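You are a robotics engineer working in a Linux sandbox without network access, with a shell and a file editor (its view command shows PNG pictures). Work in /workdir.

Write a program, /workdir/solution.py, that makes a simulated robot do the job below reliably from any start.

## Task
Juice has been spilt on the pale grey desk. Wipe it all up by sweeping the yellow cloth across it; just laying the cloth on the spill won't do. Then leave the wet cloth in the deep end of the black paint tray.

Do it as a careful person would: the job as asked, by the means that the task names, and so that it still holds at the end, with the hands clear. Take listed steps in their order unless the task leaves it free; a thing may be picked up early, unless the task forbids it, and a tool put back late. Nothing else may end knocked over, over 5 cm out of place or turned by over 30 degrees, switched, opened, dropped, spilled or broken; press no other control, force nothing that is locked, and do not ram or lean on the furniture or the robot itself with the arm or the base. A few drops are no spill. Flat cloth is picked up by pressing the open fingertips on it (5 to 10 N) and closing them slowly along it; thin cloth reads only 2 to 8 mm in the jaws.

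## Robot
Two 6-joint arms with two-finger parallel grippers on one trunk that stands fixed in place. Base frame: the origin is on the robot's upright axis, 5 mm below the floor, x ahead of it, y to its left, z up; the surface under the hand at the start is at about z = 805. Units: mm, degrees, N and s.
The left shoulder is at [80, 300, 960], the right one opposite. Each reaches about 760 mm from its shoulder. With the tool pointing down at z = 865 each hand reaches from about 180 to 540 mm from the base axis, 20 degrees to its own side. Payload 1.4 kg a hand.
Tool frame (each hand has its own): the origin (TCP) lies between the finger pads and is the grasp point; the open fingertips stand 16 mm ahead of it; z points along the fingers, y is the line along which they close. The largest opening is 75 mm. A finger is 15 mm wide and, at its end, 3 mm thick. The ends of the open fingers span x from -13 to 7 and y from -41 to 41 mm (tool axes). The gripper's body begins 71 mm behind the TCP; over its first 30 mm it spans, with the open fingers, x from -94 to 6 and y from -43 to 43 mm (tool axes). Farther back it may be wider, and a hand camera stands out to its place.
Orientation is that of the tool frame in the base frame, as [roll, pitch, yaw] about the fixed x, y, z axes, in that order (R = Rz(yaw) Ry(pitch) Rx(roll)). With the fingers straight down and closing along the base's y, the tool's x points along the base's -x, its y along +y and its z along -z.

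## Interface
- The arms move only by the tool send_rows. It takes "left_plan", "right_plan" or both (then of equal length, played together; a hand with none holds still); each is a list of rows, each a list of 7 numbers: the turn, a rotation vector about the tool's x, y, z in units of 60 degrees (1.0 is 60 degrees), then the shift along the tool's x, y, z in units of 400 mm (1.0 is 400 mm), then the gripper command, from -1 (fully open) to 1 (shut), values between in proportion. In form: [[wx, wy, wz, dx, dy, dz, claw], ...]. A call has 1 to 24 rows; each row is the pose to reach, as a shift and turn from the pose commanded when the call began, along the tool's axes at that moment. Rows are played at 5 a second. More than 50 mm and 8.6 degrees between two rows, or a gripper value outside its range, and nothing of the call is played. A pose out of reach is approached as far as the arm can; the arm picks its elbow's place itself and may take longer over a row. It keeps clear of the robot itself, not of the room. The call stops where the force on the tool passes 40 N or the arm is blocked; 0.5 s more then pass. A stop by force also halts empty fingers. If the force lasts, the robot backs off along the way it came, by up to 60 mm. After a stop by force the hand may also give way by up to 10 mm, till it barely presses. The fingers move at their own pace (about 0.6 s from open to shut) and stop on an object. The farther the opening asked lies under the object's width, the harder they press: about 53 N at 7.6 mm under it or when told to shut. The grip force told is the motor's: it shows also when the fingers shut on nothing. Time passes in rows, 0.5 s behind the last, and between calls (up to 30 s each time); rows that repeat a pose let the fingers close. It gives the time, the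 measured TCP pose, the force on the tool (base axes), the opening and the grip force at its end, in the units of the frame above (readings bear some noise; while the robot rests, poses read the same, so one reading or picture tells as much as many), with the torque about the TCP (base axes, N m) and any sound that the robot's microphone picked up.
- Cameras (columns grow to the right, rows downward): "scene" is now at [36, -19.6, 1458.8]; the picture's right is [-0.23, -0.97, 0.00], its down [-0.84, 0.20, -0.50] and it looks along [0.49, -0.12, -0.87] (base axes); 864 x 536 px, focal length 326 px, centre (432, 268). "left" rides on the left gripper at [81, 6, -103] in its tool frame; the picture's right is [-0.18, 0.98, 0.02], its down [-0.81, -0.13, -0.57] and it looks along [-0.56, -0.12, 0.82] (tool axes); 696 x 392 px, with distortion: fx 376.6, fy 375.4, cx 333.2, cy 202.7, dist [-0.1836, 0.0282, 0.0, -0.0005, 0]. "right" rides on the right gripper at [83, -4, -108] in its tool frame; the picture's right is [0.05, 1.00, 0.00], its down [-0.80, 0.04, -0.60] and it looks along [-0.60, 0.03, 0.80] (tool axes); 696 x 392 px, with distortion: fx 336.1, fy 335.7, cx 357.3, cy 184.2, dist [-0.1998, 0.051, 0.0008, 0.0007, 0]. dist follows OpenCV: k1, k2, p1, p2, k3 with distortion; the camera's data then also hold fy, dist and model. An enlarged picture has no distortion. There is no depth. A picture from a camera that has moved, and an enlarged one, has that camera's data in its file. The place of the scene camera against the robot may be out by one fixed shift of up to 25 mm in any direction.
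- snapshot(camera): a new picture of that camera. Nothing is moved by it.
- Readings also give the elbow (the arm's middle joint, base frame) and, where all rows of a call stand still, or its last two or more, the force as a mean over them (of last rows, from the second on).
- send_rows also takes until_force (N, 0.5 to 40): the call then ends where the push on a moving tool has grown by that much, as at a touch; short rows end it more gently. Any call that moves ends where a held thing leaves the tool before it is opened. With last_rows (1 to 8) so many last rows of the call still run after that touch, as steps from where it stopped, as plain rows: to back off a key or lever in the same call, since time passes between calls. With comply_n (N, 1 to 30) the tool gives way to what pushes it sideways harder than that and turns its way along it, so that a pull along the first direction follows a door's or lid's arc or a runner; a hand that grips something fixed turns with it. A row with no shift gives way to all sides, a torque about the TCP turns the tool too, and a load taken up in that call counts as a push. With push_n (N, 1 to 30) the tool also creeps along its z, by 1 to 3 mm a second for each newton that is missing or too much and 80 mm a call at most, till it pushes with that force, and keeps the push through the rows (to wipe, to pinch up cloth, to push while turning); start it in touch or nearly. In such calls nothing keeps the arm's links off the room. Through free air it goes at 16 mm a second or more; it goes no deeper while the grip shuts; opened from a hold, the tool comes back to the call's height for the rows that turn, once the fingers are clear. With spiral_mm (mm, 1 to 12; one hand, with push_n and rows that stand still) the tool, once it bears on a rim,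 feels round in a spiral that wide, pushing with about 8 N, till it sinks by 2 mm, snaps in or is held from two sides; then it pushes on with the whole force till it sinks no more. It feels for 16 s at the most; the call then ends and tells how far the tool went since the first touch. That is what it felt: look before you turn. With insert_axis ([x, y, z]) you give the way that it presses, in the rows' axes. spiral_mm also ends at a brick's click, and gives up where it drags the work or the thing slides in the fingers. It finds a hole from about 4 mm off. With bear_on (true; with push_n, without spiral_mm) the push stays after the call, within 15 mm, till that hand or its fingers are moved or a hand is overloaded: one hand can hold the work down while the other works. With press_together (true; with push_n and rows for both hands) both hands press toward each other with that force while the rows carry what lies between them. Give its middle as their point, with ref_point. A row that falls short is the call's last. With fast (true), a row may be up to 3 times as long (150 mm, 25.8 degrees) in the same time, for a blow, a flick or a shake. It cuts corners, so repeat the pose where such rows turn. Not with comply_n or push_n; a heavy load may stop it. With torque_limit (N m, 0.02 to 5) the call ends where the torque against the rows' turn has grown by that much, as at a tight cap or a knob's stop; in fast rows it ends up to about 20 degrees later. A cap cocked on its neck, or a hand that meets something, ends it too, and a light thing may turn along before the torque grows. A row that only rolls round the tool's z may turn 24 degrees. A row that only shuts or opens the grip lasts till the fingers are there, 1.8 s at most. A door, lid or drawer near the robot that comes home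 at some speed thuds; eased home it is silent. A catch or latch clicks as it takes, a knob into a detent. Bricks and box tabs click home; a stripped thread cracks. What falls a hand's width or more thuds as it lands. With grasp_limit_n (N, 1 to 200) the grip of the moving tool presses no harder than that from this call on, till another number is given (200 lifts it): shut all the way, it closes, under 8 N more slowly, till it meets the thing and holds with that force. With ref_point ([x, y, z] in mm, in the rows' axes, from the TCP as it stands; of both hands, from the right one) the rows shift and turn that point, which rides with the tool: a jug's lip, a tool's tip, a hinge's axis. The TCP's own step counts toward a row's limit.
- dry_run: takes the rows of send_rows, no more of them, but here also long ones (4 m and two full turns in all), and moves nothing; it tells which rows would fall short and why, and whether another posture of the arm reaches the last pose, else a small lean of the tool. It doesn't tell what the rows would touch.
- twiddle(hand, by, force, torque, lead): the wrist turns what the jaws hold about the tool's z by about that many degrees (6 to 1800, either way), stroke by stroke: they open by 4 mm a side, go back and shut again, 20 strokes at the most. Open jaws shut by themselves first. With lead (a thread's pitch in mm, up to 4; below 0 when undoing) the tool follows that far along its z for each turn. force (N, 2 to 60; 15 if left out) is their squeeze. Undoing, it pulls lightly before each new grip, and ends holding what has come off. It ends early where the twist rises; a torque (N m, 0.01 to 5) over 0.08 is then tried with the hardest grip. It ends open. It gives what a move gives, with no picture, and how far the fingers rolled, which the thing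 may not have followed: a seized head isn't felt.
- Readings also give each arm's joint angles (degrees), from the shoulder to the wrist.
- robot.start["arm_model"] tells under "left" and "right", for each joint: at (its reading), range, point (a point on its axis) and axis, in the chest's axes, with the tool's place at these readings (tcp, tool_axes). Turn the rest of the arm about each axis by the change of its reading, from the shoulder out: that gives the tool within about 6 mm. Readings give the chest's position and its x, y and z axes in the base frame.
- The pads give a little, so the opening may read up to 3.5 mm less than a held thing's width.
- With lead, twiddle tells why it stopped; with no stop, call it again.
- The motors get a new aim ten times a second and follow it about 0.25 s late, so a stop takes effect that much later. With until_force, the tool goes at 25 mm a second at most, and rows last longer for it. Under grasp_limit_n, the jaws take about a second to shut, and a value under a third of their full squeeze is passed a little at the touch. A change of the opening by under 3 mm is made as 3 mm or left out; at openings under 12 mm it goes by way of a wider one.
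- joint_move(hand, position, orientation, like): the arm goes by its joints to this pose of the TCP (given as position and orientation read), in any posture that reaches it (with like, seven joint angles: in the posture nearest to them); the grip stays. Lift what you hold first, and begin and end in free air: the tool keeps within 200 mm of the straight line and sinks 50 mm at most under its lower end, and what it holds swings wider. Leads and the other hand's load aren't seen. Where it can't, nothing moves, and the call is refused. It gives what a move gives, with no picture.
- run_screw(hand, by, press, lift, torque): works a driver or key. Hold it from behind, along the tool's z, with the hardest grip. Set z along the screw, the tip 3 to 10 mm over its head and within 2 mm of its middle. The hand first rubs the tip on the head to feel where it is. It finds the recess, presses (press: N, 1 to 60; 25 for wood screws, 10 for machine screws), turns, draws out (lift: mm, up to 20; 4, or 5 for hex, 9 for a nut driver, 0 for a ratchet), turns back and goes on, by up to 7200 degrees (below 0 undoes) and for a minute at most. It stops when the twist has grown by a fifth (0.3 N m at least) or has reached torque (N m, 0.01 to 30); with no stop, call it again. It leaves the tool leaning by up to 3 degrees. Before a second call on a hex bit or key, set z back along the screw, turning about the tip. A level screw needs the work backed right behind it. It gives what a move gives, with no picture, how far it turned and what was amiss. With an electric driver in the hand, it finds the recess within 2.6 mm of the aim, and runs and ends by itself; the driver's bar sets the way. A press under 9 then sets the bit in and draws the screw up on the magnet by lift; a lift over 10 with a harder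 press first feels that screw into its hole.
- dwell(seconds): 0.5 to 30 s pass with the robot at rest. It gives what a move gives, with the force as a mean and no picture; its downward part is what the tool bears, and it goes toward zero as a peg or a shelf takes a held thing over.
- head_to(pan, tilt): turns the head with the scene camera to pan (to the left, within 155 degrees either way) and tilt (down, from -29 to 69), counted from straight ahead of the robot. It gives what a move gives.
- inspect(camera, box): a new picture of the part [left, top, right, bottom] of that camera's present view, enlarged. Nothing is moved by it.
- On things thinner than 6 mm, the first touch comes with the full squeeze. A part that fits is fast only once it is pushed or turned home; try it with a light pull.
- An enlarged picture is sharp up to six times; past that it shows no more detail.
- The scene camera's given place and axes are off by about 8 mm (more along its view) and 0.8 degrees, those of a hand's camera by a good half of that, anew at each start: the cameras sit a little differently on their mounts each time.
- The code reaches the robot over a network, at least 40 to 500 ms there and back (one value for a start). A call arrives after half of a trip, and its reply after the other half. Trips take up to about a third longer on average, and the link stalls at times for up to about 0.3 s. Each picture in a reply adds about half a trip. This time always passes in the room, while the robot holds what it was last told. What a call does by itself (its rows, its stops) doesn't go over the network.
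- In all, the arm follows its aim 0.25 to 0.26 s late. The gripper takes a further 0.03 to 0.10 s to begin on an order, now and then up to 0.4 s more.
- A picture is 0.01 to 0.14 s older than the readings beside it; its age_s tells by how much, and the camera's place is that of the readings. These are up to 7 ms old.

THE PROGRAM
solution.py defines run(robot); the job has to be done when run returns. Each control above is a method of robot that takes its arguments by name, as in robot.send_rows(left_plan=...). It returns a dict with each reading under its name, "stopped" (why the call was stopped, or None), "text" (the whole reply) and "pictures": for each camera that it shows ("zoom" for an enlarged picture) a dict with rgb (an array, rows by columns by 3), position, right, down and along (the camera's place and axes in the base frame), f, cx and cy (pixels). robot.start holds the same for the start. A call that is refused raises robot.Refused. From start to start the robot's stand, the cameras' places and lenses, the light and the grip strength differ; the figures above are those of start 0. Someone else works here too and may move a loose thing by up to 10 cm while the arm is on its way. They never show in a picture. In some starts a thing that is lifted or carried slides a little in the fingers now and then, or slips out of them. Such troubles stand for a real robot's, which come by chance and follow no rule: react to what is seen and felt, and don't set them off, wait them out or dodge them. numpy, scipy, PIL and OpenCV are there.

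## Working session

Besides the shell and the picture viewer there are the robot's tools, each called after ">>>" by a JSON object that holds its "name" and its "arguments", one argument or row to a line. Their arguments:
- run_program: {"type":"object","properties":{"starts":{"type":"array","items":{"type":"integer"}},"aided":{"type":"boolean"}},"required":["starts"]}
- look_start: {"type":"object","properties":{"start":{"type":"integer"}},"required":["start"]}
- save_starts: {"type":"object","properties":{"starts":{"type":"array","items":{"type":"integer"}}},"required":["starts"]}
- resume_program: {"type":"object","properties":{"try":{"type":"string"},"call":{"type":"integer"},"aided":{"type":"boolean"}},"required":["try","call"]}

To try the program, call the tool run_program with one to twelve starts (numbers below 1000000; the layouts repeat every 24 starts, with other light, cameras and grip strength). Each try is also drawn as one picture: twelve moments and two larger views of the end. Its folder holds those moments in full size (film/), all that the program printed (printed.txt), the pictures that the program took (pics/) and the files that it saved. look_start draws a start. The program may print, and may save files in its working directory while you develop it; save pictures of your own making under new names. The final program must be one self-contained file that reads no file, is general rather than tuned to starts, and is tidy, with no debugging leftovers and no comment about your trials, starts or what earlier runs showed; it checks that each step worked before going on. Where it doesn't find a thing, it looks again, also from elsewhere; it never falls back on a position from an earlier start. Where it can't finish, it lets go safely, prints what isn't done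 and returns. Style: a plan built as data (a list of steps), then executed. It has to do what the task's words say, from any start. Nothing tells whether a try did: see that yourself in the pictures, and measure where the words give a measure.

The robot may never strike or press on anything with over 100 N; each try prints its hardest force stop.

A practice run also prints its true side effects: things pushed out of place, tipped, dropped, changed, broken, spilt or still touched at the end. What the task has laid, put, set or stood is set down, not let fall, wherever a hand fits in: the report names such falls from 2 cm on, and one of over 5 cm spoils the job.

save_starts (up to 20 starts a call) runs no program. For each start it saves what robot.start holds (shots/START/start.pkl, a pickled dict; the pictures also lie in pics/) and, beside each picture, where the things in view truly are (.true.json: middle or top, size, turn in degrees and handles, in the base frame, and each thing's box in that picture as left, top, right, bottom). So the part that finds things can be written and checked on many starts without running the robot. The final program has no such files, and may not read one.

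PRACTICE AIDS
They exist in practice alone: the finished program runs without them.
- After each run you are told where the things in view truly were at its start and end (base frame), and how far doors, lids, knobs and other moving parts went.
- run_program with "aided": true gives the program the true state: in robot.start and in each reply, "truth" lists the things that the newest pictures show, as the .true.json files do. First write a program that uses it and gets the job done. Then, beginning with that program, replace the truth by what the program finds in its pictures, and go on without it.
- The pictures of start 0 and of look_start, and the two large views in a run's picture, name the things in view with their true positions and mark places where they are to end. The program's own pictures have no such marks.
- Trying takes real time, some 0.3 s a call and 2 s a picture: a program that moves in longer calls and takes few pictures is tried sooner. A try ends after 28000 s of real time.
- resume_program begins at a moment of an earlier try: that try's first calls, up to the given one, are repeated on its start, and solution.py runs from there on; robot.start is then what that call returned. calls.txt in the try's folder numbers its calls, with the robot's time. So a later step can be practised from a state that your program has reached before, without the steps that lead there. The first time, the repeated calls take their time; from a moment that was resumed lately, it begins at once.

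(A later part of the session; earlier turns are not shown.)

View /workdir/view/a.png

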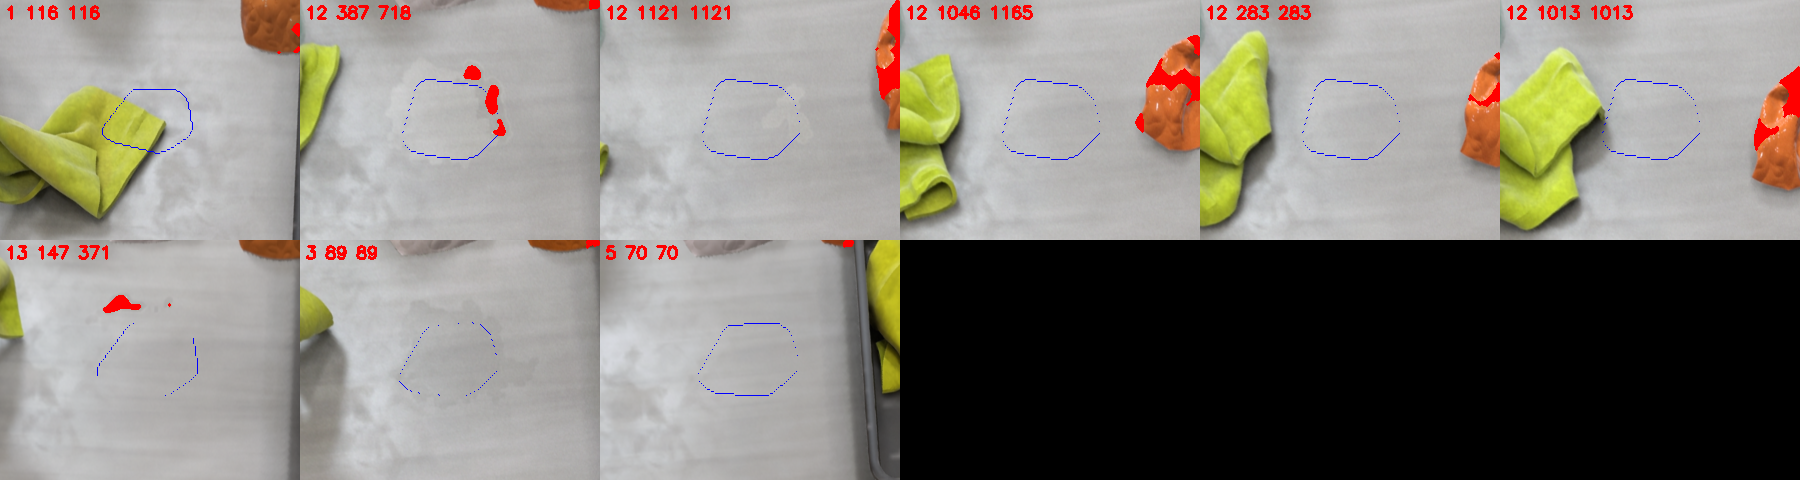

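```bash
cd /workdir && wc -l main.py && sed -n 1,360p main.py
```

```text
912 main.py
"""Wipe the juice off the desk with the yellow cloth, then leave the cloth in the tray's deep end.

Lengths are in mm, angles in degrees, forces in N. Places on the desk are kept as the scene camera
sees them; each arm measures once how far its own readings lie from that. The job itself is the
list PLAN at the end of the file.
"""
from collections import Counter, namedtuple
from contextlib import suppress

import cv2
import numpy as np
from scipy import ndimage
from scipy.spatial import ConvexHull
from scipy.spatial.transform import Rotation

# The robot. A pose is [x, y, z, heading, pitch]: the hand camera looks along the heading, the jaws
# close across it, and the pitch tips the fingers from straight down toward it.
PIVOT = {"left": np.array([60.0, 300.0]), "right": np.array([60.0, -300.0])}
SHOULDER = np.array([20.0, 960.0])  # out from the pivot, up from the base
UPPER_ARM, FOREARM, WRIST_LINK = 264.0, 252.0, 74.0
WRIST_IN_TOOL = np.array([-44.0, 0.0, -166.0])
TIP_IN_TOOL = np.array([7.0, 0.0, 16.0])
LONGEST_SPAN, SHARPEST_WRIST = 495.0, 96.0
FINGERS_DOWN = np.diag([-1.0, 1.0, -1.0])
JAW_LINE = np.array([(0.0, across) for across in range(-45, 46, 15)])
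HAND_OUTLINE = np.array([(-135, 0), (-120, 32), (-120, -32), (55, 35), (55, -35), (0, 45), (0, -45)], float)
OPEN, AJAR, SHUT = -1.0, -0.35, 1.0
PARKED = {"left": (290.0, 480.0, 1035.0, 38.0, 10.0), "right": (280.0, -530.0, 1040.0, -46.0, 10.0)}
EASY_REACH, DESK_REACH = 450.0, 610.0  # from the pivot
SPLAY, DRAG = 16.0, 18.0  # how far a pressing hand gives outward, and how far it trails when it slides
PITCH, TRAY_PITCH = 14.0, 8.0

# Looking.
GAZES = [(0, 58), (-30, 58), (30, 58), (0, 46), (0, 68)]  # head pan and tilt
ASKANCE = 50  # a pan by so much either way shifts the lamp's glare to another part of the desk
WORK_CENTRE, WORK_HALF = np.array([460.0, 0.0]), np.array([310.0, 660.0])

# The work.
NOMINAL_DESK = 805.0
TOUCH_HEIGHT, CARRY_HEIGHT, HOVER_HEIGHT = 20.0, 85.0, 160.0  # of the TCP over the desk
CLOTH_HEIGHT = 20.0
TRAY_HALF, TRAY_HEIGHT, TRAY_TAPER = np.array([172.0, 141.0]), 64.0, 14.0
WELL_START, WELL_MIDDLE = 0.2, 0.62  # shares of the way from the tray's middle to its deep end
PINCH_PUSH, WIPE_PUSH, REST_PUSH = 7.0, 5.0, 3.0
LEAST_GRIP = 1.0  # opening below which the jaws are empty
TRIES = 5


class Setback(Exception):
    """A step did not work out; the message says what was seen or felt."""


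# ---------------------------------------------------------------- geometry

def unit(vectors):
    return vectors / np.linalg.norm(vectors, axis=-1, keepdims=True)


def direction(heading):
    return np.array([np.cos(np.radians(heading)), np.sin(np.radians(heading))])


def heading_of(vector):
    return float(np.degrees(np.arctan2(vector[1], vector[0])))


def frame(heading):
    """Rows: the level axes along the heading and to its left."""
    return np.array([direction(heading), direction(heading + 90)])


def grid_of(first, second):
    return np.stack(np.meshgrid(first, second, indexing="ij"), -1)


def attitude(side, pose):
    """The tool's axes at a pose, leant outward just enough for the arm to reach it, and that lean."""
    position, heading, pitch = pose[:3], pose[3], pose[4]
    upright = Rotation.from_euler("ZY", [heading, -pitch], degrees=True).as_matrix() @ FINGERS_DOWN
    outward = unit(position[:2] - PIVOT[side])
    leans = np.arange(0.0, 55.0, 0.5)
    axes = Rotation.from_rotvec(np.outer(leans, [outward[1], -outward[0], 0]), degrees=True).as_matrix() @ upright
    wrist = position + axes @ WRIST_IN_TOOL
    out = wrist[:, :2] - PIVOT[side]
    link = unit(np.stack([np.sum(axes[:, :2, 2] * unit(out), -1), axes[:, 2, 2]], -1))
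    joint = np.stack([np.linalg.norm(out, axis=-1), wrist[:, 2]], -1) - WRIST_LINK * link - SHOULDER
    span = np.linalg.norm(joint, axis=-1)
    corner = np.arccos(np.clip((span ** 2 + FOREARM ** 2 - UPPER_ARM ** 2) / (2 * span * FOREARM), -1, 1))
    bend = np.pi - np.arctan2(link[:, 0], -link[:, 1]) - np.arctan2(joint[:, 0], joint[:, 1]) - corner
    fits = (span <= LONGEST_SPAN) & (np.degrees(bend) <= SHARPEST_WRIST)
    first = np.argmax(fits) if fits.any() else -1
    return axes[first], leans[first]


# ---------------------------------------------------------------- seeing

def project(picture, points):
    """Pixels of base-frame points; far outside the picture for those behind the lens."""
    rays = np.asarray(points, float) - picture["position"]
    depth = (rays @ picture["along"])[..., None]
    sideways = np.stack([rays @ picture["right"], rays @ picture["down"]], -1)
    pixels = (picture["cx"], picture["cy"]) + picture["f"] * sideways / np.maximum(depth, 1.0)
    return np.where(depth > 1.0, pixels, -1e4)


def blobs(mask, least):
    """The connected parts of a mask with at least so many cells, largest first."""
    labels = ndimage.label(mask)[0]
    sizes = np.bincount(labels.ravel())[1:]
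    return [labels == k + 1 for k in np.argsort(-sizes) if sizes[k] >= least]


def hull_of(mask):
    filled = np.zeros(mask.shape, np.uint8)
    cv2.fillConvexPoly(filled, cv2.convexHull(cv2.findNonZero(mask.astype(np.uint8))), 1)
    return filled > 0


class TopView:
    """A picture laid on the level plane z, with its colours scaled so that the bare desk is white."""

    def __init__(self, picture, centre, half, z, cell=2.0):
        self.eye, self.z, self.cell = np.asarray(picture["position"], float), z, cell
        self.corner = np.asarray(centre[:2], float) + half
        shape = np.round(2 * np.broadcast_to(half, 2) / cell).astype(int)
        self.xy = self.corner - cell * np.moveaxis(np.indices(shape), 0, -1)
        pixels = project(picture, np.dstack([self.xy, np.full(shape, z)])).astype(np.float32)
        smooth = cv2.GaussianBlur(np.asarray(picture["rgb"], np.float32), (0, 0), 0.8)
        self.seen = np.all((pixels >= 0) & (pixels <= np.array(smooth.shape[1::-1]) - 1), -1)
        if not self.seen.any():
            raise Setback("the place to look at is outside the picture")
        rgb = cv2.remap(smooth, pixels, None, cv2.INTER_LINEAR, borderMode=cv2.BORDER_REPLICATE) + 2
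        shown = rgb[self.seen]
        low, high = np.percentile(shown[:, 2], (70, 92))
        self.rgb = rgb / np.median(shown[(shown[:, 2] >= low) & (shown[:, 2] <= high)], axis=0)
        self.light = self.rgb.max(-1)
        self.red, self.blue = self.rgb[..., 0] / self.rgb[..., 1], self.rgb[..., 2] / self.rgb[..., 1]

    def sample(self, layer, points):
        cells = np.moveaxis((self.corner - np.asarray(points, float)) / self.cell, -1, 0)
        return ndimage.map_coordinates(np.asarray(layer, np.float32), cells, order=1, mode="nearest")

    def resample(self, layer, grid):
        """As sample, but quicker, for a whole grid of places."""
        cells = np.float32((self.corner - grid)[..., ::-1] / self.cell)
        return cv2.remap(np.float32(layer), cells, None, cv2.INTER_LINEAR, borderMode=cv2.BORDER_REPLICATE)

    def depth(self, mask):
        """How far each cell lies inside the mask; negative outside it."""
        inside, outside = (cv2.distanceTransform(m.astype(np.uint8), cv2.DIST_L2, 5) for m in (mask, ~mask))
        return self.cell * np.clip(inside - outside, -1e3, 1e3)

    def patches(self, mask, least_area):
        return blobs(mask & self.seen, least_area / self.cell ** 2)

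    def yellow(self):
        return (self.blue < 0.5) & (self.red > 0.75) & (self.red < 1.2) & (self.light > 0.15) & self.seen

    def amber(self, strength):
        """Cells with the pale orange of a film of juice, away from things that are vivid themselves."""
        vivid = self.yellow() | ((self.red > 1.5) & (self.blue < 0.5))
        solid = ndimage.binary_opening(vivid, iterations=round(4 / self.cell))
        return ((self.red - self.blue > strength) & (self.red > 1.03) & (self.light > 0.55)
                & (self.depth(solid) < -6) & self.seen)


class Patch:
    """Something flat as seen from above."""

    def __init__(self, view, mask):
        self.view, self.points, self.depths = view, view.xy[mask], view.depth(mask)
        self.centre = self.points.mean(0)

    def depth(self, points):
        return self.view.sample(self.depths, points)

    def thinned(self, spacing):
        return np.unique(np.round(self.points / spacing), axis=0) * spacing


class Tray(namedtuple("Tray", "centre half heading view")):
    """The rim's rectangle, with the heading toward the deep end, and the view that it was seen in."""

    def local(self, points):
        return (points - self.centre) @ frame(self.heading).T

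    def depth(self, points):
        """How far points lie inside the rim's outer edge."""
        return np.min(self.half - np.abs(self.local(points)), -1)

    @property
    def well(self):
        return self.centre + WELL_MIDDLE * self.half[0] * direction(self.heading)


class Room:
    """The desk's front edge and the things that stand behind it, apart from the cloth and the tray."""

    def __init__(self, view, spill, tray):
        smooth = cv2.GaussianBlur(view.rgb, (0, 0), 1.0)
        edges = np.hypot(*np.gradient(np.log(smooth.mean(-1)))) > 0.035
        tinted = np.any(np.abs(smooth[..., ::2] / smooth[..., 1:2] - 1) > (0.08, 0.16), -1)
        marks = (edges | tinted | (view.light < 0.45) | ~view.seen) & (spill.depth(view.xy) < -14)
        fields = view.patches(view.depth(~marks & (view.light > 0.65)) > 14, 8000)
        if not fields:
            raise Setback("no bare desk is seen")
        bare = view.depth(max(fields, key=lambda field: spill.depth(view.xy[field]).max())) > -18
        outline = ConvexHull(view.xy[bare])
        lengths = np.linalg.norm(np.subtract(*outline.points[outline.simplices.T]), axis=-1)
        self.view, self.front = view, outline.equations[np.argmax(lengths * (outline.equations[:, 0] < -0.85))]
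        marks &= (self.margin(view.xy) > 12) & (tray.depth(view.xy) < -20)
        for cloth in view.patches(view.yellow(), 3000)[:1]:
            marks &= view.depth(hull_of(cloth)) < -16
        things = np.zeros_like(marks)
        for lump in view.patches(view.depth(marks) > -12, 3200):
            if view.depth(hull_of(lump & marks)).max() > 18:
                things |= view.depth(lump) > 12
        self.gaps = -view.depth(view.depth(view.depth(things) > -28) > 28)

    def margin(self, points):
        """How far points lie behind the desk's front edge."""
        return -(points @ self.front[:2] + self.front[2])

    def gap(self, points):
        """How far points lie from the nearest thing."""
        return self.view.sample(self.gaps, points)


def find_cloth(view):
    parts = view.patches(ndimage.binary_closing(view.yellow(), iterations=2), 4000)
    return Patch(view, ndimage.binary_fill_holes(parts[0])) if parts else None


def find_spill(view):
    """The evenly amber patch that has the most bare desk around it, glare included."""
    amber = view.amber(0.18)
    bare = (view.light > 0.65) & (np.abs(view.red - 1) < 0.08) & (np.abs(view.blue - 1) < 0.14)
    best, best_score = None, 0.35
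    for group in view.patches(view.depth(amber) > -5, 1200):
        wet = group & amber
        if not 600 < wet.sum() * view.cell ** 2 < 25000 or view.depth(wet).max() < 7:
            continue
        outline = hull_of(wet)
        ring = np.abs(view.depth(outline) + 20) < 10
        uneven = np.ptp(np.percentile(view.light[wet], (20, 80)))
        score = bare[ring].mean() - 2 * uneven
        if score > best_score:
            best, best_score = Patch(view, outline), score
    return best


def fit_black_rectangle(view, headings, around, radius, cell):
    """The score, heading, centre and half sizes of the blackest and sharpest rectangle of the tray's size."""
    grey = np.clip((0.45 - np.ptp(view.rgb, axis=-1) / view.light) / 0.2, 0, 1)
    black = cv2.GaussianBlur(np.float32(np.clip(-np.log(view.light) / 1.3, 0, 1) * grey), (0, 0), 0.7)
    steps, fits = np.arange(-radius - 200, radius + 200, cell), []
    for heading in headings:
        places = around + grid_of(steps, steps) @ frame(heading)
        turned = view.resample(black, places)
        score = 4 * cv2.blur(np.minimum(turned, 0.5), tuple(int(1.8 * h / cell) | 1 for h in TRAY_HALF[::-1]))
        sizes = []
        for axis in (0, 1):
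            length, gap = int(1.6 * TRAY_HALF[1 - axis] / cell) | 1, round(4 / cell)
            lines = cv2.blur(turned, (length, 1) if axis == 0 else (1, length))
            drop = np.roll(lines, gap, axis) - np.roll(lines, -gap, axis)
            halves = np.arange(int(0.91 * TRAY_HALF[axis] / cell), int(1.14 * TRAY_HALF[axis] / cell) + 1)
            sides = np.array([np.roll(drop, -k, axis) - np.roll(drop, k, axis) for k in halves])
            score += sides.max(0)
            sizes.append((halves * cell, sides))
        score[np.any(np.abs(places - WORK_CENTRE) > WORK_HALF - 110, -1)] = 0
        score[np.linalg.norm(places - around, axis=-1) > radius] = 0
        i, j = np.unravel_index(score.argmax(), score.shape)
        half = np.array([halves[sides[:, i, j].argmax()] for halves, sides in sizes])
        fits.append((score[i, j], heading, places[i, j], half))
    return max(fits)


def find_tray(view):
    """The black rectangle that is ribbed at one end and smooth at the other."""
    _, heading, centre, _ = fit_black_rectangle(view, range(0, 180, 4), WORK_CENTRE, 580, 5.0)
    score, heading, centre, half = fit_black_rectangle(view, range(heading - 3, heading + 4), centre, 30, 2.0)
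    # On the sides that face the camera the outline is the tray's foot, not its rim.
    offset = frame(heading) @ (centre - view.eye[:2])
    outline = np.array([half + offset, half - offset])
    rim = np.minimum(outline, outline * (1 + TRAY_HEIGHT / (view.eye[2] - view.z)) + TRAY_TAPER)
    centre, half = view.eye[:2] + (rim[0] - rim[1]) / 2 @ frame(heading), rim.mean(0)
    ribs = ndimage.white_tophat(cv2.GaussianBlur(view.light, (0, 0), 0.7), size=5)
    ribs[view.depth(view.yellow()) > -12] = 0
    end = grid_of(np.linspace(0.42, 0.7, 30), np.linspace(-0.45, 0.45, 50)) * half @ frame(heading)
    ahead, behind = (np.percentile(view.sample(ribs, centre + way * end), 80) for way in (1, -1))
    if score < 3.0 or max(ahead, behind) <= 1.6 * min(ahead, behind):
        return None
    return Tray(centre, half, heading + (180 if ahead > behind else 0), view)


def follow_tray(view, tray):
    """Where a tray seen before is now, going by the edges of its deep end: an arm may hide the rest."""
    def edges(source, heading, border):
        steps = [np.arange(-half, half, 2.0) for half in tray.half * (1 - WELL_MIDDLE, 1) + 10 + border]
        places = tray.well + grid_of(*steps) @ frame(heading)
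        slope = np.dstack(np.gradient(cv2.GaussianBlur(source.resample(np.log(source.light), places), (0, 0), 1.0)))
        slope[source.resample(source.depth(source.yellow()), places) > -8] = 0
        return np.float32(slope / (np.linalg.norm(slope, axis=-1, keepdims=True) + 0.03))

    pattern, matches, border = edges(tray.view, tray.heading, 0), [], 130
    for heading in range(tray.heading - 30, tray.heading + 31, 2):
        match = cv2.matchTemplate(edges(view, heading, border), pattern, cv2.TM_CCORR) / np.sum(pattern ** 2)
        shift = 2.0 * np.array(np.unravel_index(match.argmax(), match.shape)) - border
        matches.append((match.max(), heading, tray.well + shift @ frame(heading)))
    score, heading, well = max(matches)
    if score < 0.38:
        return None
    if np.linalg.norm(well - tray.well) < 8 and abs(heading - tray.heading) < 5:
        return tray
    return Tray(well - WELL_MIDDLE * tray.half[0] * direction(heading), tray.half, heading, view)


def find_tip(opened, shut, outward):
    """The point of the dark wedge that appears when the fingers shut."""
    wedges = shut.patches(ndimage.binary_opening((shut.light < 0.55) & (opened.light > 0.7), iterations=2), 200)
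    if not wedges:
        return None
    points = shut.xy[wedges[0]]
    return points[np.argmax(points @ outward)]


# ---------------------------------------------------------------- moving

class Arm:
    """One arm; it keeps track of the pose last commanded, from which rows are counted."""

    def __init__(self, robot, side):
        self.robot, self.side, self.reading = robot, side, robot.start
        self.axes = self.measured_axes()
        self.aim = np.array([*self.read("position"), heading_of(-self.axes[:, 0]), 0.0])
        self.claw = OPEN
        self.offset = np.zeros(2)  # from the scene camera's places to this arm's readings
        self.load = None  # outline of the held cloth, along and across the heading

    def read(self, name):
        return np.array(self.reading[f"{self.side}_{name}"], float)

    def measured_axes(self):
        return Rotation.from_euler("xyz", self.read("orientation"), degrees=True).as_matrix()

    @property
    def place(self):
        return self.aim[:2] - self.offset

    def reach(self, places):
        return np.linalg.norm(places + self.offset - PIVOT[self.side], axis=-1)

    def stretch(self, places):
        """A cost for reaching farther than is easy."""
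        return 0.3 * np.maximum(self.reach(places) - EASY_REACH, 0)

    def bearing(self, place):
        return heading_of(place + self.offset - PIVOT[self.side])

    def pose(self, place, z, heading, pitch=PITCH):
```

```bash
cd /workdir && sed -n 360,800p main.py
```

```text
    def pose(self, place, z, heading, pitch=PITCH):
        return np.array([*(place + self.offset), z, heading, pitch])

    def lean(self, pose):
        return attitude(self.side, pose)[1]

    def at_height(self, z):
        return np.array([*self.aim[:2], z, *self.aim[3:]])

    def play(self, poses, claws=None, push=None):
        """One call: a row for each pose, pressing straight down with the push if one is given."""
        claws = [self.claw] * len(poses) if claws is None else claws
        attitudes = [attitude(self.side, pose)[0] for pose in poses]
        rows = [np.r_[Rotation.from_matrix(self.axes.T @ axes).as_rotvec(degrees=True) / 60,
                      self.axes.T @ (pose - self.aim)[:3] / 400, claw].tolist()
                for pose, axes, claw in zip(poses, attitudes, claws)]
        options = {} if push is None else {"push_n": push, "insert_axis": (-self.axes[2]).tolist()}
        self.reading = self.robot.send_rows(**{f"{self.side}_plan": rows}, **options)
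        self.aim, self.axes, self.claw = poses[-1].copy(), attitudes[-1], float(claws[-1])
        astray = np.linalg.norm((self.read("position") - self.aim[:3])[:2]) > (35 if push is None else 75)
        if self.reading["stopped"] or astray:
            self.recount()
        if self.load is not None and self.read("width") < LEAST_GRIP:
            self.load = None
            raise Setback(f"the cloth left the {self.side} hand")
        if self.reading["stopped"] or astray:
            raise Setback(f"the {self.side} arm did not get to its goal ({self.reading['stopped'] or 'it fell short'})")

    def recount(self, sag=0.0, twist=0.0):
        """Count from the measured pose, if it is more than the sag or twist off the pose kept."""
        if np.linalg.norm(self.read("position") - self.aim[:3]) > sag:
            self.aim[:3] = self.read("position")
        if np.degrees(Rotation.from_matrix(self.axes.T @ self.measured_axes()).magnitude()) > twist:
            self.axes = self.measured_axes()
            self.aim[3] = heading_of(-self.axes[:, 0])

    def move(self, *goals, step=45.0, push=None):
        """Go through the goals on straight lines, in rows of at most the step and 7 degrees."""
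        first = Rotation.from_matrix(self.axes.T @ attitude(self.side, self.aim)[0]).as_rotvec(degrees=True)
        if np.linalg.norm(first) > 1.5:
            self.turn_in_place(first)
        poses, here = [], self.aim
        for goal in np.array(goals, float):
            count = max(1, int(np.ceil(np.linalg.norm((goal - here)[:3]) / step)))
            for _ in range(4):
                leg = np.linspace(here, goal, count + 1)
                turns = Rotation.from_matrix([attitude(self.side, pose)[0] for pose in leg])
                sharpest = np.degrees((turns[:-1].inv() * turns[1:]).magnitude().max())
                if sharpest <= 7.0:
                    break
                count = int(np.ceil(count * sharpest / 6.8))
            poses += list(leg[1:])
            here = goal
        for start in range(0, len(poses), 24):
            self.play(poses[start:start + 24], push=push)

    def turn_in_place(self, turn):
        """Bring the tool back to the attitude of its pose after a call that was cut short."""
        shares = np.linspace(0, 1, int(np.linalg.norm(turn) / 7) + 2)[1:]
        rows = [[*(share * turn / 60).tolist(), 0.0, 0.0, 0.0, self.claw] for share in shares]
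        self.reading = self.robot.send_rows(**{f"{self.side}_plan": rows})
        self.axes = attitude(self.side, self.aim)[0]

    def set_claw(self, claw, rows=1, push=None):
        self.play([self.aim] * rows, np.linspace(self.claw, claw, rows + 1)[1:], push)

    def press(self, push):
        """Creep down until the hand sinks no farther."""
        for _ in range(8):
            before = self.read("position")[2]
            self.play([self.aim] * 6, push=push)
            if before - self.read("position")[2] < 3.0:
                return
        raise Setback(f"the {self.side} hand felt nothing under it")

    def gather(self, push):
        """Shut the jaws slowly while pressing; the call may be cut short where the cloth shifts in them."""
        with suppress(Setback):
            self.set_claw(SHUT, rows=8, push=push)
        self.set_claw(SHUT, rows=2, push=push)

    def travel(self, goal, step=45.0):
        """Move to a pose in free air."""
        self.move(goal, step=step)
        self.recount(sag=13.0, twist=4.5)

    def rise(self, z):
        """Go straight up to z, by the readings: pressing leaves the command deeper than is known."""
        for _ in range(3):
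            if self.read("position")[2] > z - 20:
                break
            self.travel(self.at_height(self.aim[2] + z - self.read("position")[2] + 8), step=25.0)
            self.aim[2] = self.read("position")[2] + 3

    def park(self, safe_z):
        if np.linalg.norm(self.aim - PARKED[self.side]) > 20:
            if self.claw > AJAR and self.read("width") >= LEAST_GRIP:
                self.set_claw(AJAR)
            self.rise(safe_z)
            self.travel(PARKED[self.side])


class Job:
    """The robot and what it has found out so far."""

    def __init__(self, robot):
        self.robot = robot
        self.arms = [Arm(robot, "right"), Arm(robot, "left")]
        self.desk, self.desk_felt = NOMINAL_DESK, False
        self.gaze = self.scene = self.overview = None
        self.spill = self.wet = self.cloth = self.tray = self.room = None
        self.sweep_headings = []

    @property
    def holder(self):
        return next((arm for arm in self.arms if arm.load is not None), None)

    def nearest_arm(self, place):
        return min(self.arms, key=lambda arm: arm.reach(place))

    def photo(self, centre, half, z, gaze=GAZES[0]):
        """An enlarged scene picture of a level rectangle."""
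        if gaze != self.gaze:
            self.robot.head_to(pan=gaze[0], tilt=gaze[1])
            self.gaze, self.scene = gaze, self.robot.snapshot(camera="scene")["pictures"]["scene"]
        corners = centre[:2] + grid_of([-1, 1], [-1, 1]).reshape(4, 2) * half
        size = np.shape(self.scene["rgb"])[1::-1]
        pixels = np.clip(project(self.scene, np.c_[corners, np.full(4, z)]), 0, size)
        if np.ptp(pixels, axis=0).min() < 20:
            raise Setback("the place to look at is outside the picture")
        box = np.r_[pixels.min(0), pixels.max(0)].round().astype(int).tolist()
        return self.robot.inspect(camera="scene", box=box)["pictures"]["zoom"]

    def close_up(self, centre, half, z, gaze=GAZES[0]):
        return TopView(self.photo(centre, half, z, gaze), centre, half, z, cell=1.0)

    def look(self, gaze=GAZES[0]):
        self.overview = self.photo(WORK_CENTRE, WORK_HALF, self.desk + TRAY_HEIGHT / 2, gaze)

    def view(self, height):
        return TopView(self.overview, WORK_CENTRE, WORK_HALF, self.desk + height)

    def search(self, name, finder, height):
        """Find a thing in the latest overview, or else in new ones with the head turned."""
        for gaze in [None, *GAZES]:
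            if gaze is not None:
                self.look(gaze)
            found = finder(self.view(height))
            if found is not None:
                return found
        raise Setback(f"the {name} is not seen")

    def park_empty_hands(self):
        for arm in self.arms:
            if arm.load is None:
                arm.park(self.desk + HOVER_HEIGHT)

    def clearance(self, points):
        """How far points lie from the tray and the other things."""
        return np.minimum(self.room.gap(points), 10 - self.tray.depth(points))

    def crowding(self, outlines):
        """A cost for outlines of the hand or cloth that come near other things."""
        intrusion = np.maximum(20 - self.clearance(outlines), 0)
        return intrusion.max(-1) + 4 * intrusion.mean(-1)

    def free_spot(self, outline, penalty):
        """The place on the desk where an outline has room and the penalty is least, and its cost."""
        places = self.room.view.xy[::6, ::6].reshape(-1, 2)
        places = places[(self.room.margin(places) > 45) & (self.room.gap(places) > 20)]
        if not len(places):
            raise Setback("there is no free place on the desk")
        points = places[:, None] + outline
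        costs = self.crowding(points) + np.maximum(15 - self.room.margin(points), 0).max(-1) + penalty(places)
        return costs.min(), places[costs.argmin()]


# ---------------------------------------------------------------- choosing grips and paths

def squeezed(cloth, place, heading):
    """The cloth's outline about the hand, once the jaws have gathered it."""
    points = (cloth.thinned(14.0) - place) @ frame(heading).T
    points[:, 1] = np.sign(points[:, 1]) * np.maximum(np.abs(points[:, 1]) - 22, 0.6 * np.abs(points[:, 1]))
    return points


def choose_grip(job, arm):
    """A pose over the thick middle of the cloth, with the jaws closing across its length."""
    cloth, choices = job.cloth, []
    places = cloth.thinned(8.0)
    central = 0.6 * np.linalg.norm(places - cloth.centre, axis=-1) - np.minimum(cloth.depth(places), 40)
    for turn in range(-80, 81, 10):
        heading = arm.bearing(cloth.centre) + turn
        jaws = places[:, None] + JAW_LINE @ frame(heading)
        costs = central + 1.5 * np.std(cloth.points @ direction(heading + 90)) + 0.002 * turn ** 2
        costs += 4 * np.maximum(16 - np.abs(job.tray.depth(jaws) - 5), 0).max(-1)
        costs += 0.6 * arm.lean(arm.pose(cloth.centre, job.desk + TOUCH_HEIGHT, heading, 28.0))
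        if job.tray.depth(cloth.centre) < 0:
            costs += 0.3 * job.crowding(places[:, None] + HAND_OUTLINE @ frame(heading))
            costs += 2 * np.maximum(12 - job.room.margin(jaws), 0).max(-1)
        choices.append((costs.min(), heading, places[costs.argmin()]))
    _, heading, place = min(choices)
    poses = [arm.pose(place, job.desk + TOUCH_HEIGHT, heading, pitch) for pitch in np.arange(PITCH, 33.0, 2.0)]
    return next((pose for pose in poses if arm.lean(pose) == 0), poses[-1])


def strokes(wet, load, heading, way):
    """Two zigzags square to the heading: from dry desk across the wet points, then wider for the smears."""
    axes = frame(heading) * [[1], [way]]
    local = wet @ axes.T
    middle, half = (local.max(0) + local.min(0)) / 2, np.maximum(np.ptp(local, axis=0) / 2, (16, 20))
    rounds = [[(0, -half[1] - (way * load[:, 1]).max()), (0, half[1] - 10)], []]
    for path, spread, margin in zip(rounds, (0.55, -1.1), (-4, 12)):
        width, length = spread * half[0], half[1] + margin
        for lane in np.linspace(-width, width, int(abs(width) / 16) + 2):
            path += [(lane, length), (lane, -length)]
    return [(middle + np.array(path)) @ axes for path in rounds]


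def kept_clear(job, path, outline):
    """The path with its corners drawn back from other things, and what that costs at each corner."""
    shifts = grid_of(np.arange(-32, 33, 8), np.arange(-32, 33, 8)).reshape(-1, 2)
    places = path[:, None] + shifts
    costs = np.linalg.norm(shifts, axis=-1) + 3 * np.maximum(45 - job.room.margin(places), 0)
    costs += 3 * np.maximum(2 - job.clearance(places[:, :, None] + outline).min(-1), 0)
    return path + shifts[costs.argmin(-1)], costs.min(-1)


def choose_sweep(job, arm):
    """The heading and zigzags that keep the cloth and the hand best clear of everything else."""
    outline, choices = np.vstack([arm.load * (1.1, 1.0), HAND_OUTLINE]), []
    for turn in range(-90, 91, 10):
        heading = arm.bearing(job.wet.mean(0)) + turn
        nose = job.wet.mean(0) + np.outer(np.arange(80, 160, 10), direction(heading))
        for way in (1, -1):
            rounds, losses = zip(*(kept_clear(job, path, outline @ frame(heading))
                                   for path in strokes(job.wet, arm.load, heading, way)))
            farthest = rounds[1][arm.reach(rounds[1]).argmax()]
            cost = np.hstack(losses).max() + 3 * np.hstack(losses).mean()
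            cost += 1.5 * max(40 - job.room.gap(nose).min(), 0)
            cost += 0.5 * arm.lean(arm.pose(farthest, job.desk + TOUCH_HEIGHT, heading))
            cost += 0.004 * turn ** 2 + 0.1 * abs(heading - arm.aim[3])
            cost += 15 * sum(abs(heading - used) < 15 for used in job.sweep_headings)
            choices.append((cost, heading, way, rounds))
    _, heading, _, rounds = min(choices)
    return heading, rounds


def overdrawn(path, centre, heading, bearing):
    """The places to command so that a pressing hand, which splays and trails, follows the path."""
    across = direction(heading + 90)
    return path + DRAG * np.outer(np.sign((path - centre) @ across), across) - SPLAY * direction(bearing)


def choose_bed(tray, arm):
    """The place and heading of the hand that put the held cloth lengthwise into the deep end."""
    choices = []
    for turn in range(-85, 86, 5):
        heading = arm.bearing(tray.well) + turn
        local = arm.load @ frame(heading) @ frame(tray.heading).T
        across, along = np.ptp(local, axis=0)
        middle = np.clip((local.max(0) + local.min(0) + 2 * local.mean(0)) / 4, (-8, -45), (14, 45))
        cost = across + 2 * max(along - 2 * tray.half[1] + 60, 0) + 0.1 * abs(turn)
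        choices.append((cost, heading, tray.well - middle @ frame(tray.heading)))
    _, heading, place = min(choices)
    return place, heading


# ---------------------------------------------------------------- handling the cloth

def survey(job):
    """With the empty hands out of the way, see where the cloth, the tray and the other things are now."""
    job.park_empty_hands()
    job.look()
    if follow_tray(job.view(TRAY_HEIGHT), job.tray) is not job.tray:
        job.tray = job.search("tray", lambda view: find_tray(view) or follow_tray(view, job.tray), TRAY_HEIGHT)
    job.cloth = job.search("cloth", find_cloth, CLOTH_HEIGHT)
    job.room = Room(job.view(0.0), job.spill, job.tray)


def cloth_has_stayed(job):
    """Whether the yellow that shows around the hovering hand is where the cloth was seen."""
    job.look()
    view = job.view(CLOTH_HEIGHT)
    parts = [view.xy[part] for part in view.patches(view.yellow(), 2500)]
    near = [points for points in parts if job.cloth.depth(points).max() > -30]
    if not near:
        return False
    points = np.vstack(near)
    return len(points) > 0.4 * len(job.cloth.points) and np.mean(job.cloth.depth(points) > -6) > 0.94


def pinch(job, arm):
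    """Press the open fingertips on the cloth, close them slowly and lift."""
    if arm.reach(job.cloth.centre) > DESK_REACH + 40:
        raise Setback("the cloth lies out of reach")
    grip = choose_grip(job, arm)
    place, heading = grip[:2] - arm.offset, grip[3]
    in_tray = job.tray.depth(place) > -20
    arm.claw = OPEN
    arm.travel(grip + [0, 0, HOVER_HEIGHT - TOUCH_HEIGHT, 0, 0])
    if not cloth_has_stayed(job):
        raise Setback("the cloth is no longer where it was seen")
    arm.move(grip + [0, 0, CARRY_HEIGHT - TOUCH_HEIGHT, 0, 0], step=30.0)
    if not in_tray:
        arm.move(grip, step=16.0)
    arm.press(PINCH_PUSH)
    arm.gather(PINCH_PUSH)
    felt = arm.read("position")[2] - TOUCH_HEIGHT
    if arm.read("width") < LEAST_GRIP:
        raise Setback("the jaws shut on nothing")
    if not in_tray and not job.desk_felt:
        job.desk, job.desk_felt = felt, True
    arm.load = squeezed(job.cloth, place, heading)
    arm.rise(job.desk + (HOVER_HEIGHT if in_tray else CARRY_HEIGHT))


def carry(job, arm, place, heading, pitch=PITCH):
    """Take the cloth to over a place: low over bare desk, higher where something is in the way."""
    way = np.linspace(arm.place, place, 20)
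    blocked = job.tray.depth(way).max() > -45 or job.room.gap(way).min() < 30
    z = job.desk + (HOVER_HEIGHT if blocked else CARRY_HEIGHT)
    arm.rise(z)
    arm.travel(arm.pose(place, z, heading, pitch), step=32.0)


def lay_down(job, arm, floor=0.0):
    """Lower the cloth until it rests and let go of it."""
    arm.move(arm.at_height(job.desk + floor + TOUCH_HEIGHT + 4), step=20.0)
    arm.press(REST_PUSH)
    arm.load = None
    arm.set_claw(AJAR, rows=2)


def set_aside(job, arm):
    """Lay the cloth on the nearest free part of the desk."""
    heading = arm.aim[3]
    place = job.free_spot(np.vstack([arm.load, 1.4 * JAW_LINE]) @ frame(heading), lambda places: (
        0.1 * np.linalg.norm(places - arm.place, axis=-1) + arm.stretch(places)))[1]
    carry(job, arm, place, heading)
    lay_down(job, arm)


def pass_over(job, giver, taker):
    """Lay the cloth on bare desk where the other hand reaches it."""
    def stretch(places):
        return giver.stretch(places) + taker.stretch(places)

    between = job.free_spot(np.zeros((1, 2)), stretch)[1]
    choices = []
    for heading in np.linspace(giver.bearing(between), taker.bearing(between), 7)[1:-1]:
        cost, place = job.free_spot(np.vstack([giver.load, 1.4 * JAW_LINE]) @ frame(heading), stretch)
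        choices.append((cost + 0.3 * abs(heading - taker.bearing(place)), heading, place))
    _, heading, place = min(choices)
    carry(job, giver, place, heading)
    lay_down(job, giver)


def take_cloth_for(job, goal, farthest):
    """Get the cloth into a hand that reaches the goal, by way of the desk if it has to change hands."""
    able = [arm for arm in job.arms if arm.reach(goal) <= farthest] or [job.nearest_arm(goal)]
    for _ in range(2):
        if job.holder is not None and job.holder not in able:
            pass_over(job, job.holder, able[0])
        if job.holder is None:
            survey(job)
            near = [arm for arm in able if arm.reach(job.cloth.centre) <= DESK_REACH] or job.arms
            pinch(job, min(near, key=lambda arm: arm.reach(job.cloth.centre)))
    if job.holder not in able:
        raise Setback("the cloth did not get into a hand that reaches")


def sight_fingertips(job, arm):
    """Show the fingertips to the scene camera against bare desk, and note how far off it sees them."""
    for ahead in (430.0, 470.0, 390.0):
        wish = np.array([ahead, job.spill.centre[1] / 2])
        backdrop = job.free_spot(grid_of([-40, 0, 40], [-40, 0, 40]).reshape(-1, 2),
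                                 lambda places: 0.3 * np.linalg.norm(places - wish, axis=-1))[1]
        eye, z = job.room.view.eye, job.desk + HOVER_HEIGHT - 20
        place = eye[:2] + (backdrop - eye[:2]) * (eye[2] - z + TIP_IN_TOOL[2]) / (eye[2] - job.desk)
        arm.claw = OPEN
        arm.travel(arm.pose(place, z, 0.6 * arm.bearing(place), 0.0))
        opened = job.photo(place, 85.0, z - TIP_IN_TOOL[2])
        arm.set_claw(SHUT)
        shut = job.photo(place, 85.0, z - TIP_IN_TOOL[2])
        axes = arm.measured_axes()
        tip = arm.read("position") + axes @ TIP_IN_TOOL
        views = [TopView(picture, tip, 70.0, tip[2], cell=1.0) for picture in (opened, shut)]
        seen = find_tip(*views, unit(eye[:2] - tip[:2]) + 0.7 * unit(axes[:2, 0]))
        if seen is not None and np.linalg.norm(tip[:2] - seen) < 60:
            arm.offset = tip[:2] - seen
            return
    raise Setback(f"the {arm.side} fingertips are not seen")


def juice_left(job, gaze):
    """The places around the spill that have the colour of juice: plainly, and plainly or faintly."""
    view = job.close_up(job.spill.centre, np.array([120.0, 150.0]), job.spill.view.z, gaze)
    bare = (job.room.gap(view.xy) > 12) & (job.room.margin(view.xy) > 12) & (view.depth(view.yellow() | ~view.seen) < -20)
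    tint = cv2.GaussianBlur(view.red - view.blue, (0, 0), 1.0)
    around = cv2.medianBlur(np.uint8(np.clip(128 + 256 * tint, 0, 255)), 41) / 256 - 0.5
    plain = bare & view.amber(0.18)
    faint = bare & (tint - around > 0.07) & (view.light > 0.6) & (job.spill.depth(view.xy) > -45)
    return [view.xy[ndimage.binary_opening(mask)] for mask in (plain, plain | faint)]


# ---------------------------------------------------------------- the steps and their checks

def locate_spill(job):
    job.look()
    job.spill = job.search("spill", find_spill, 0.0)
    job.wet = job.spill.points
    job.tray = job.search("tray", find_tray, TRAY_HEIGHT)
    job.room = Room(job.view(0.0), job.spill, job.tray)


def sight_hands(job):
    for arm in job.arms:
        job.park_empty_hands()
        sight_fingertips(job, arm)


def take_cloth_for_spill(job):
    take_cloth_for(job, job.spill.centre, DESK_REACH)


def sweep(job):
    arm = job.holder
    job.look()
    job.tray = follow_tray(job.view(TRAY_HEIGHT), job.tray) or job.tray
    heading, rounds = choose_sweep(job, arm)
    job.sweep_headings.append(heading)
    centre = rounds[1].mean(0)
    rounds = [overdrawn(path, centre, heading, arm.bearing(centre)) for path in rounds]
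    soaking, drying = ([arm.pose(place, job.desk + TOUCH_HEIGHT - 10, heading) for place in path] for path in rounds)
    carry(job, arm, rounds[0][0], heading)
    arm.move(soaking[0], step=20.0)
    arm.move(*soaking, step=12.0, push=WIPE_PUSH)
    arm.move(*drying, step=22.0, push=WIPE_PUSH)
    aside = job.spill.centre + 200 * unit(PIVOT[arm.side] * [0, 1]) - [50, 0]
    heading = (heading + arm.bearing(aside)) / 2
```

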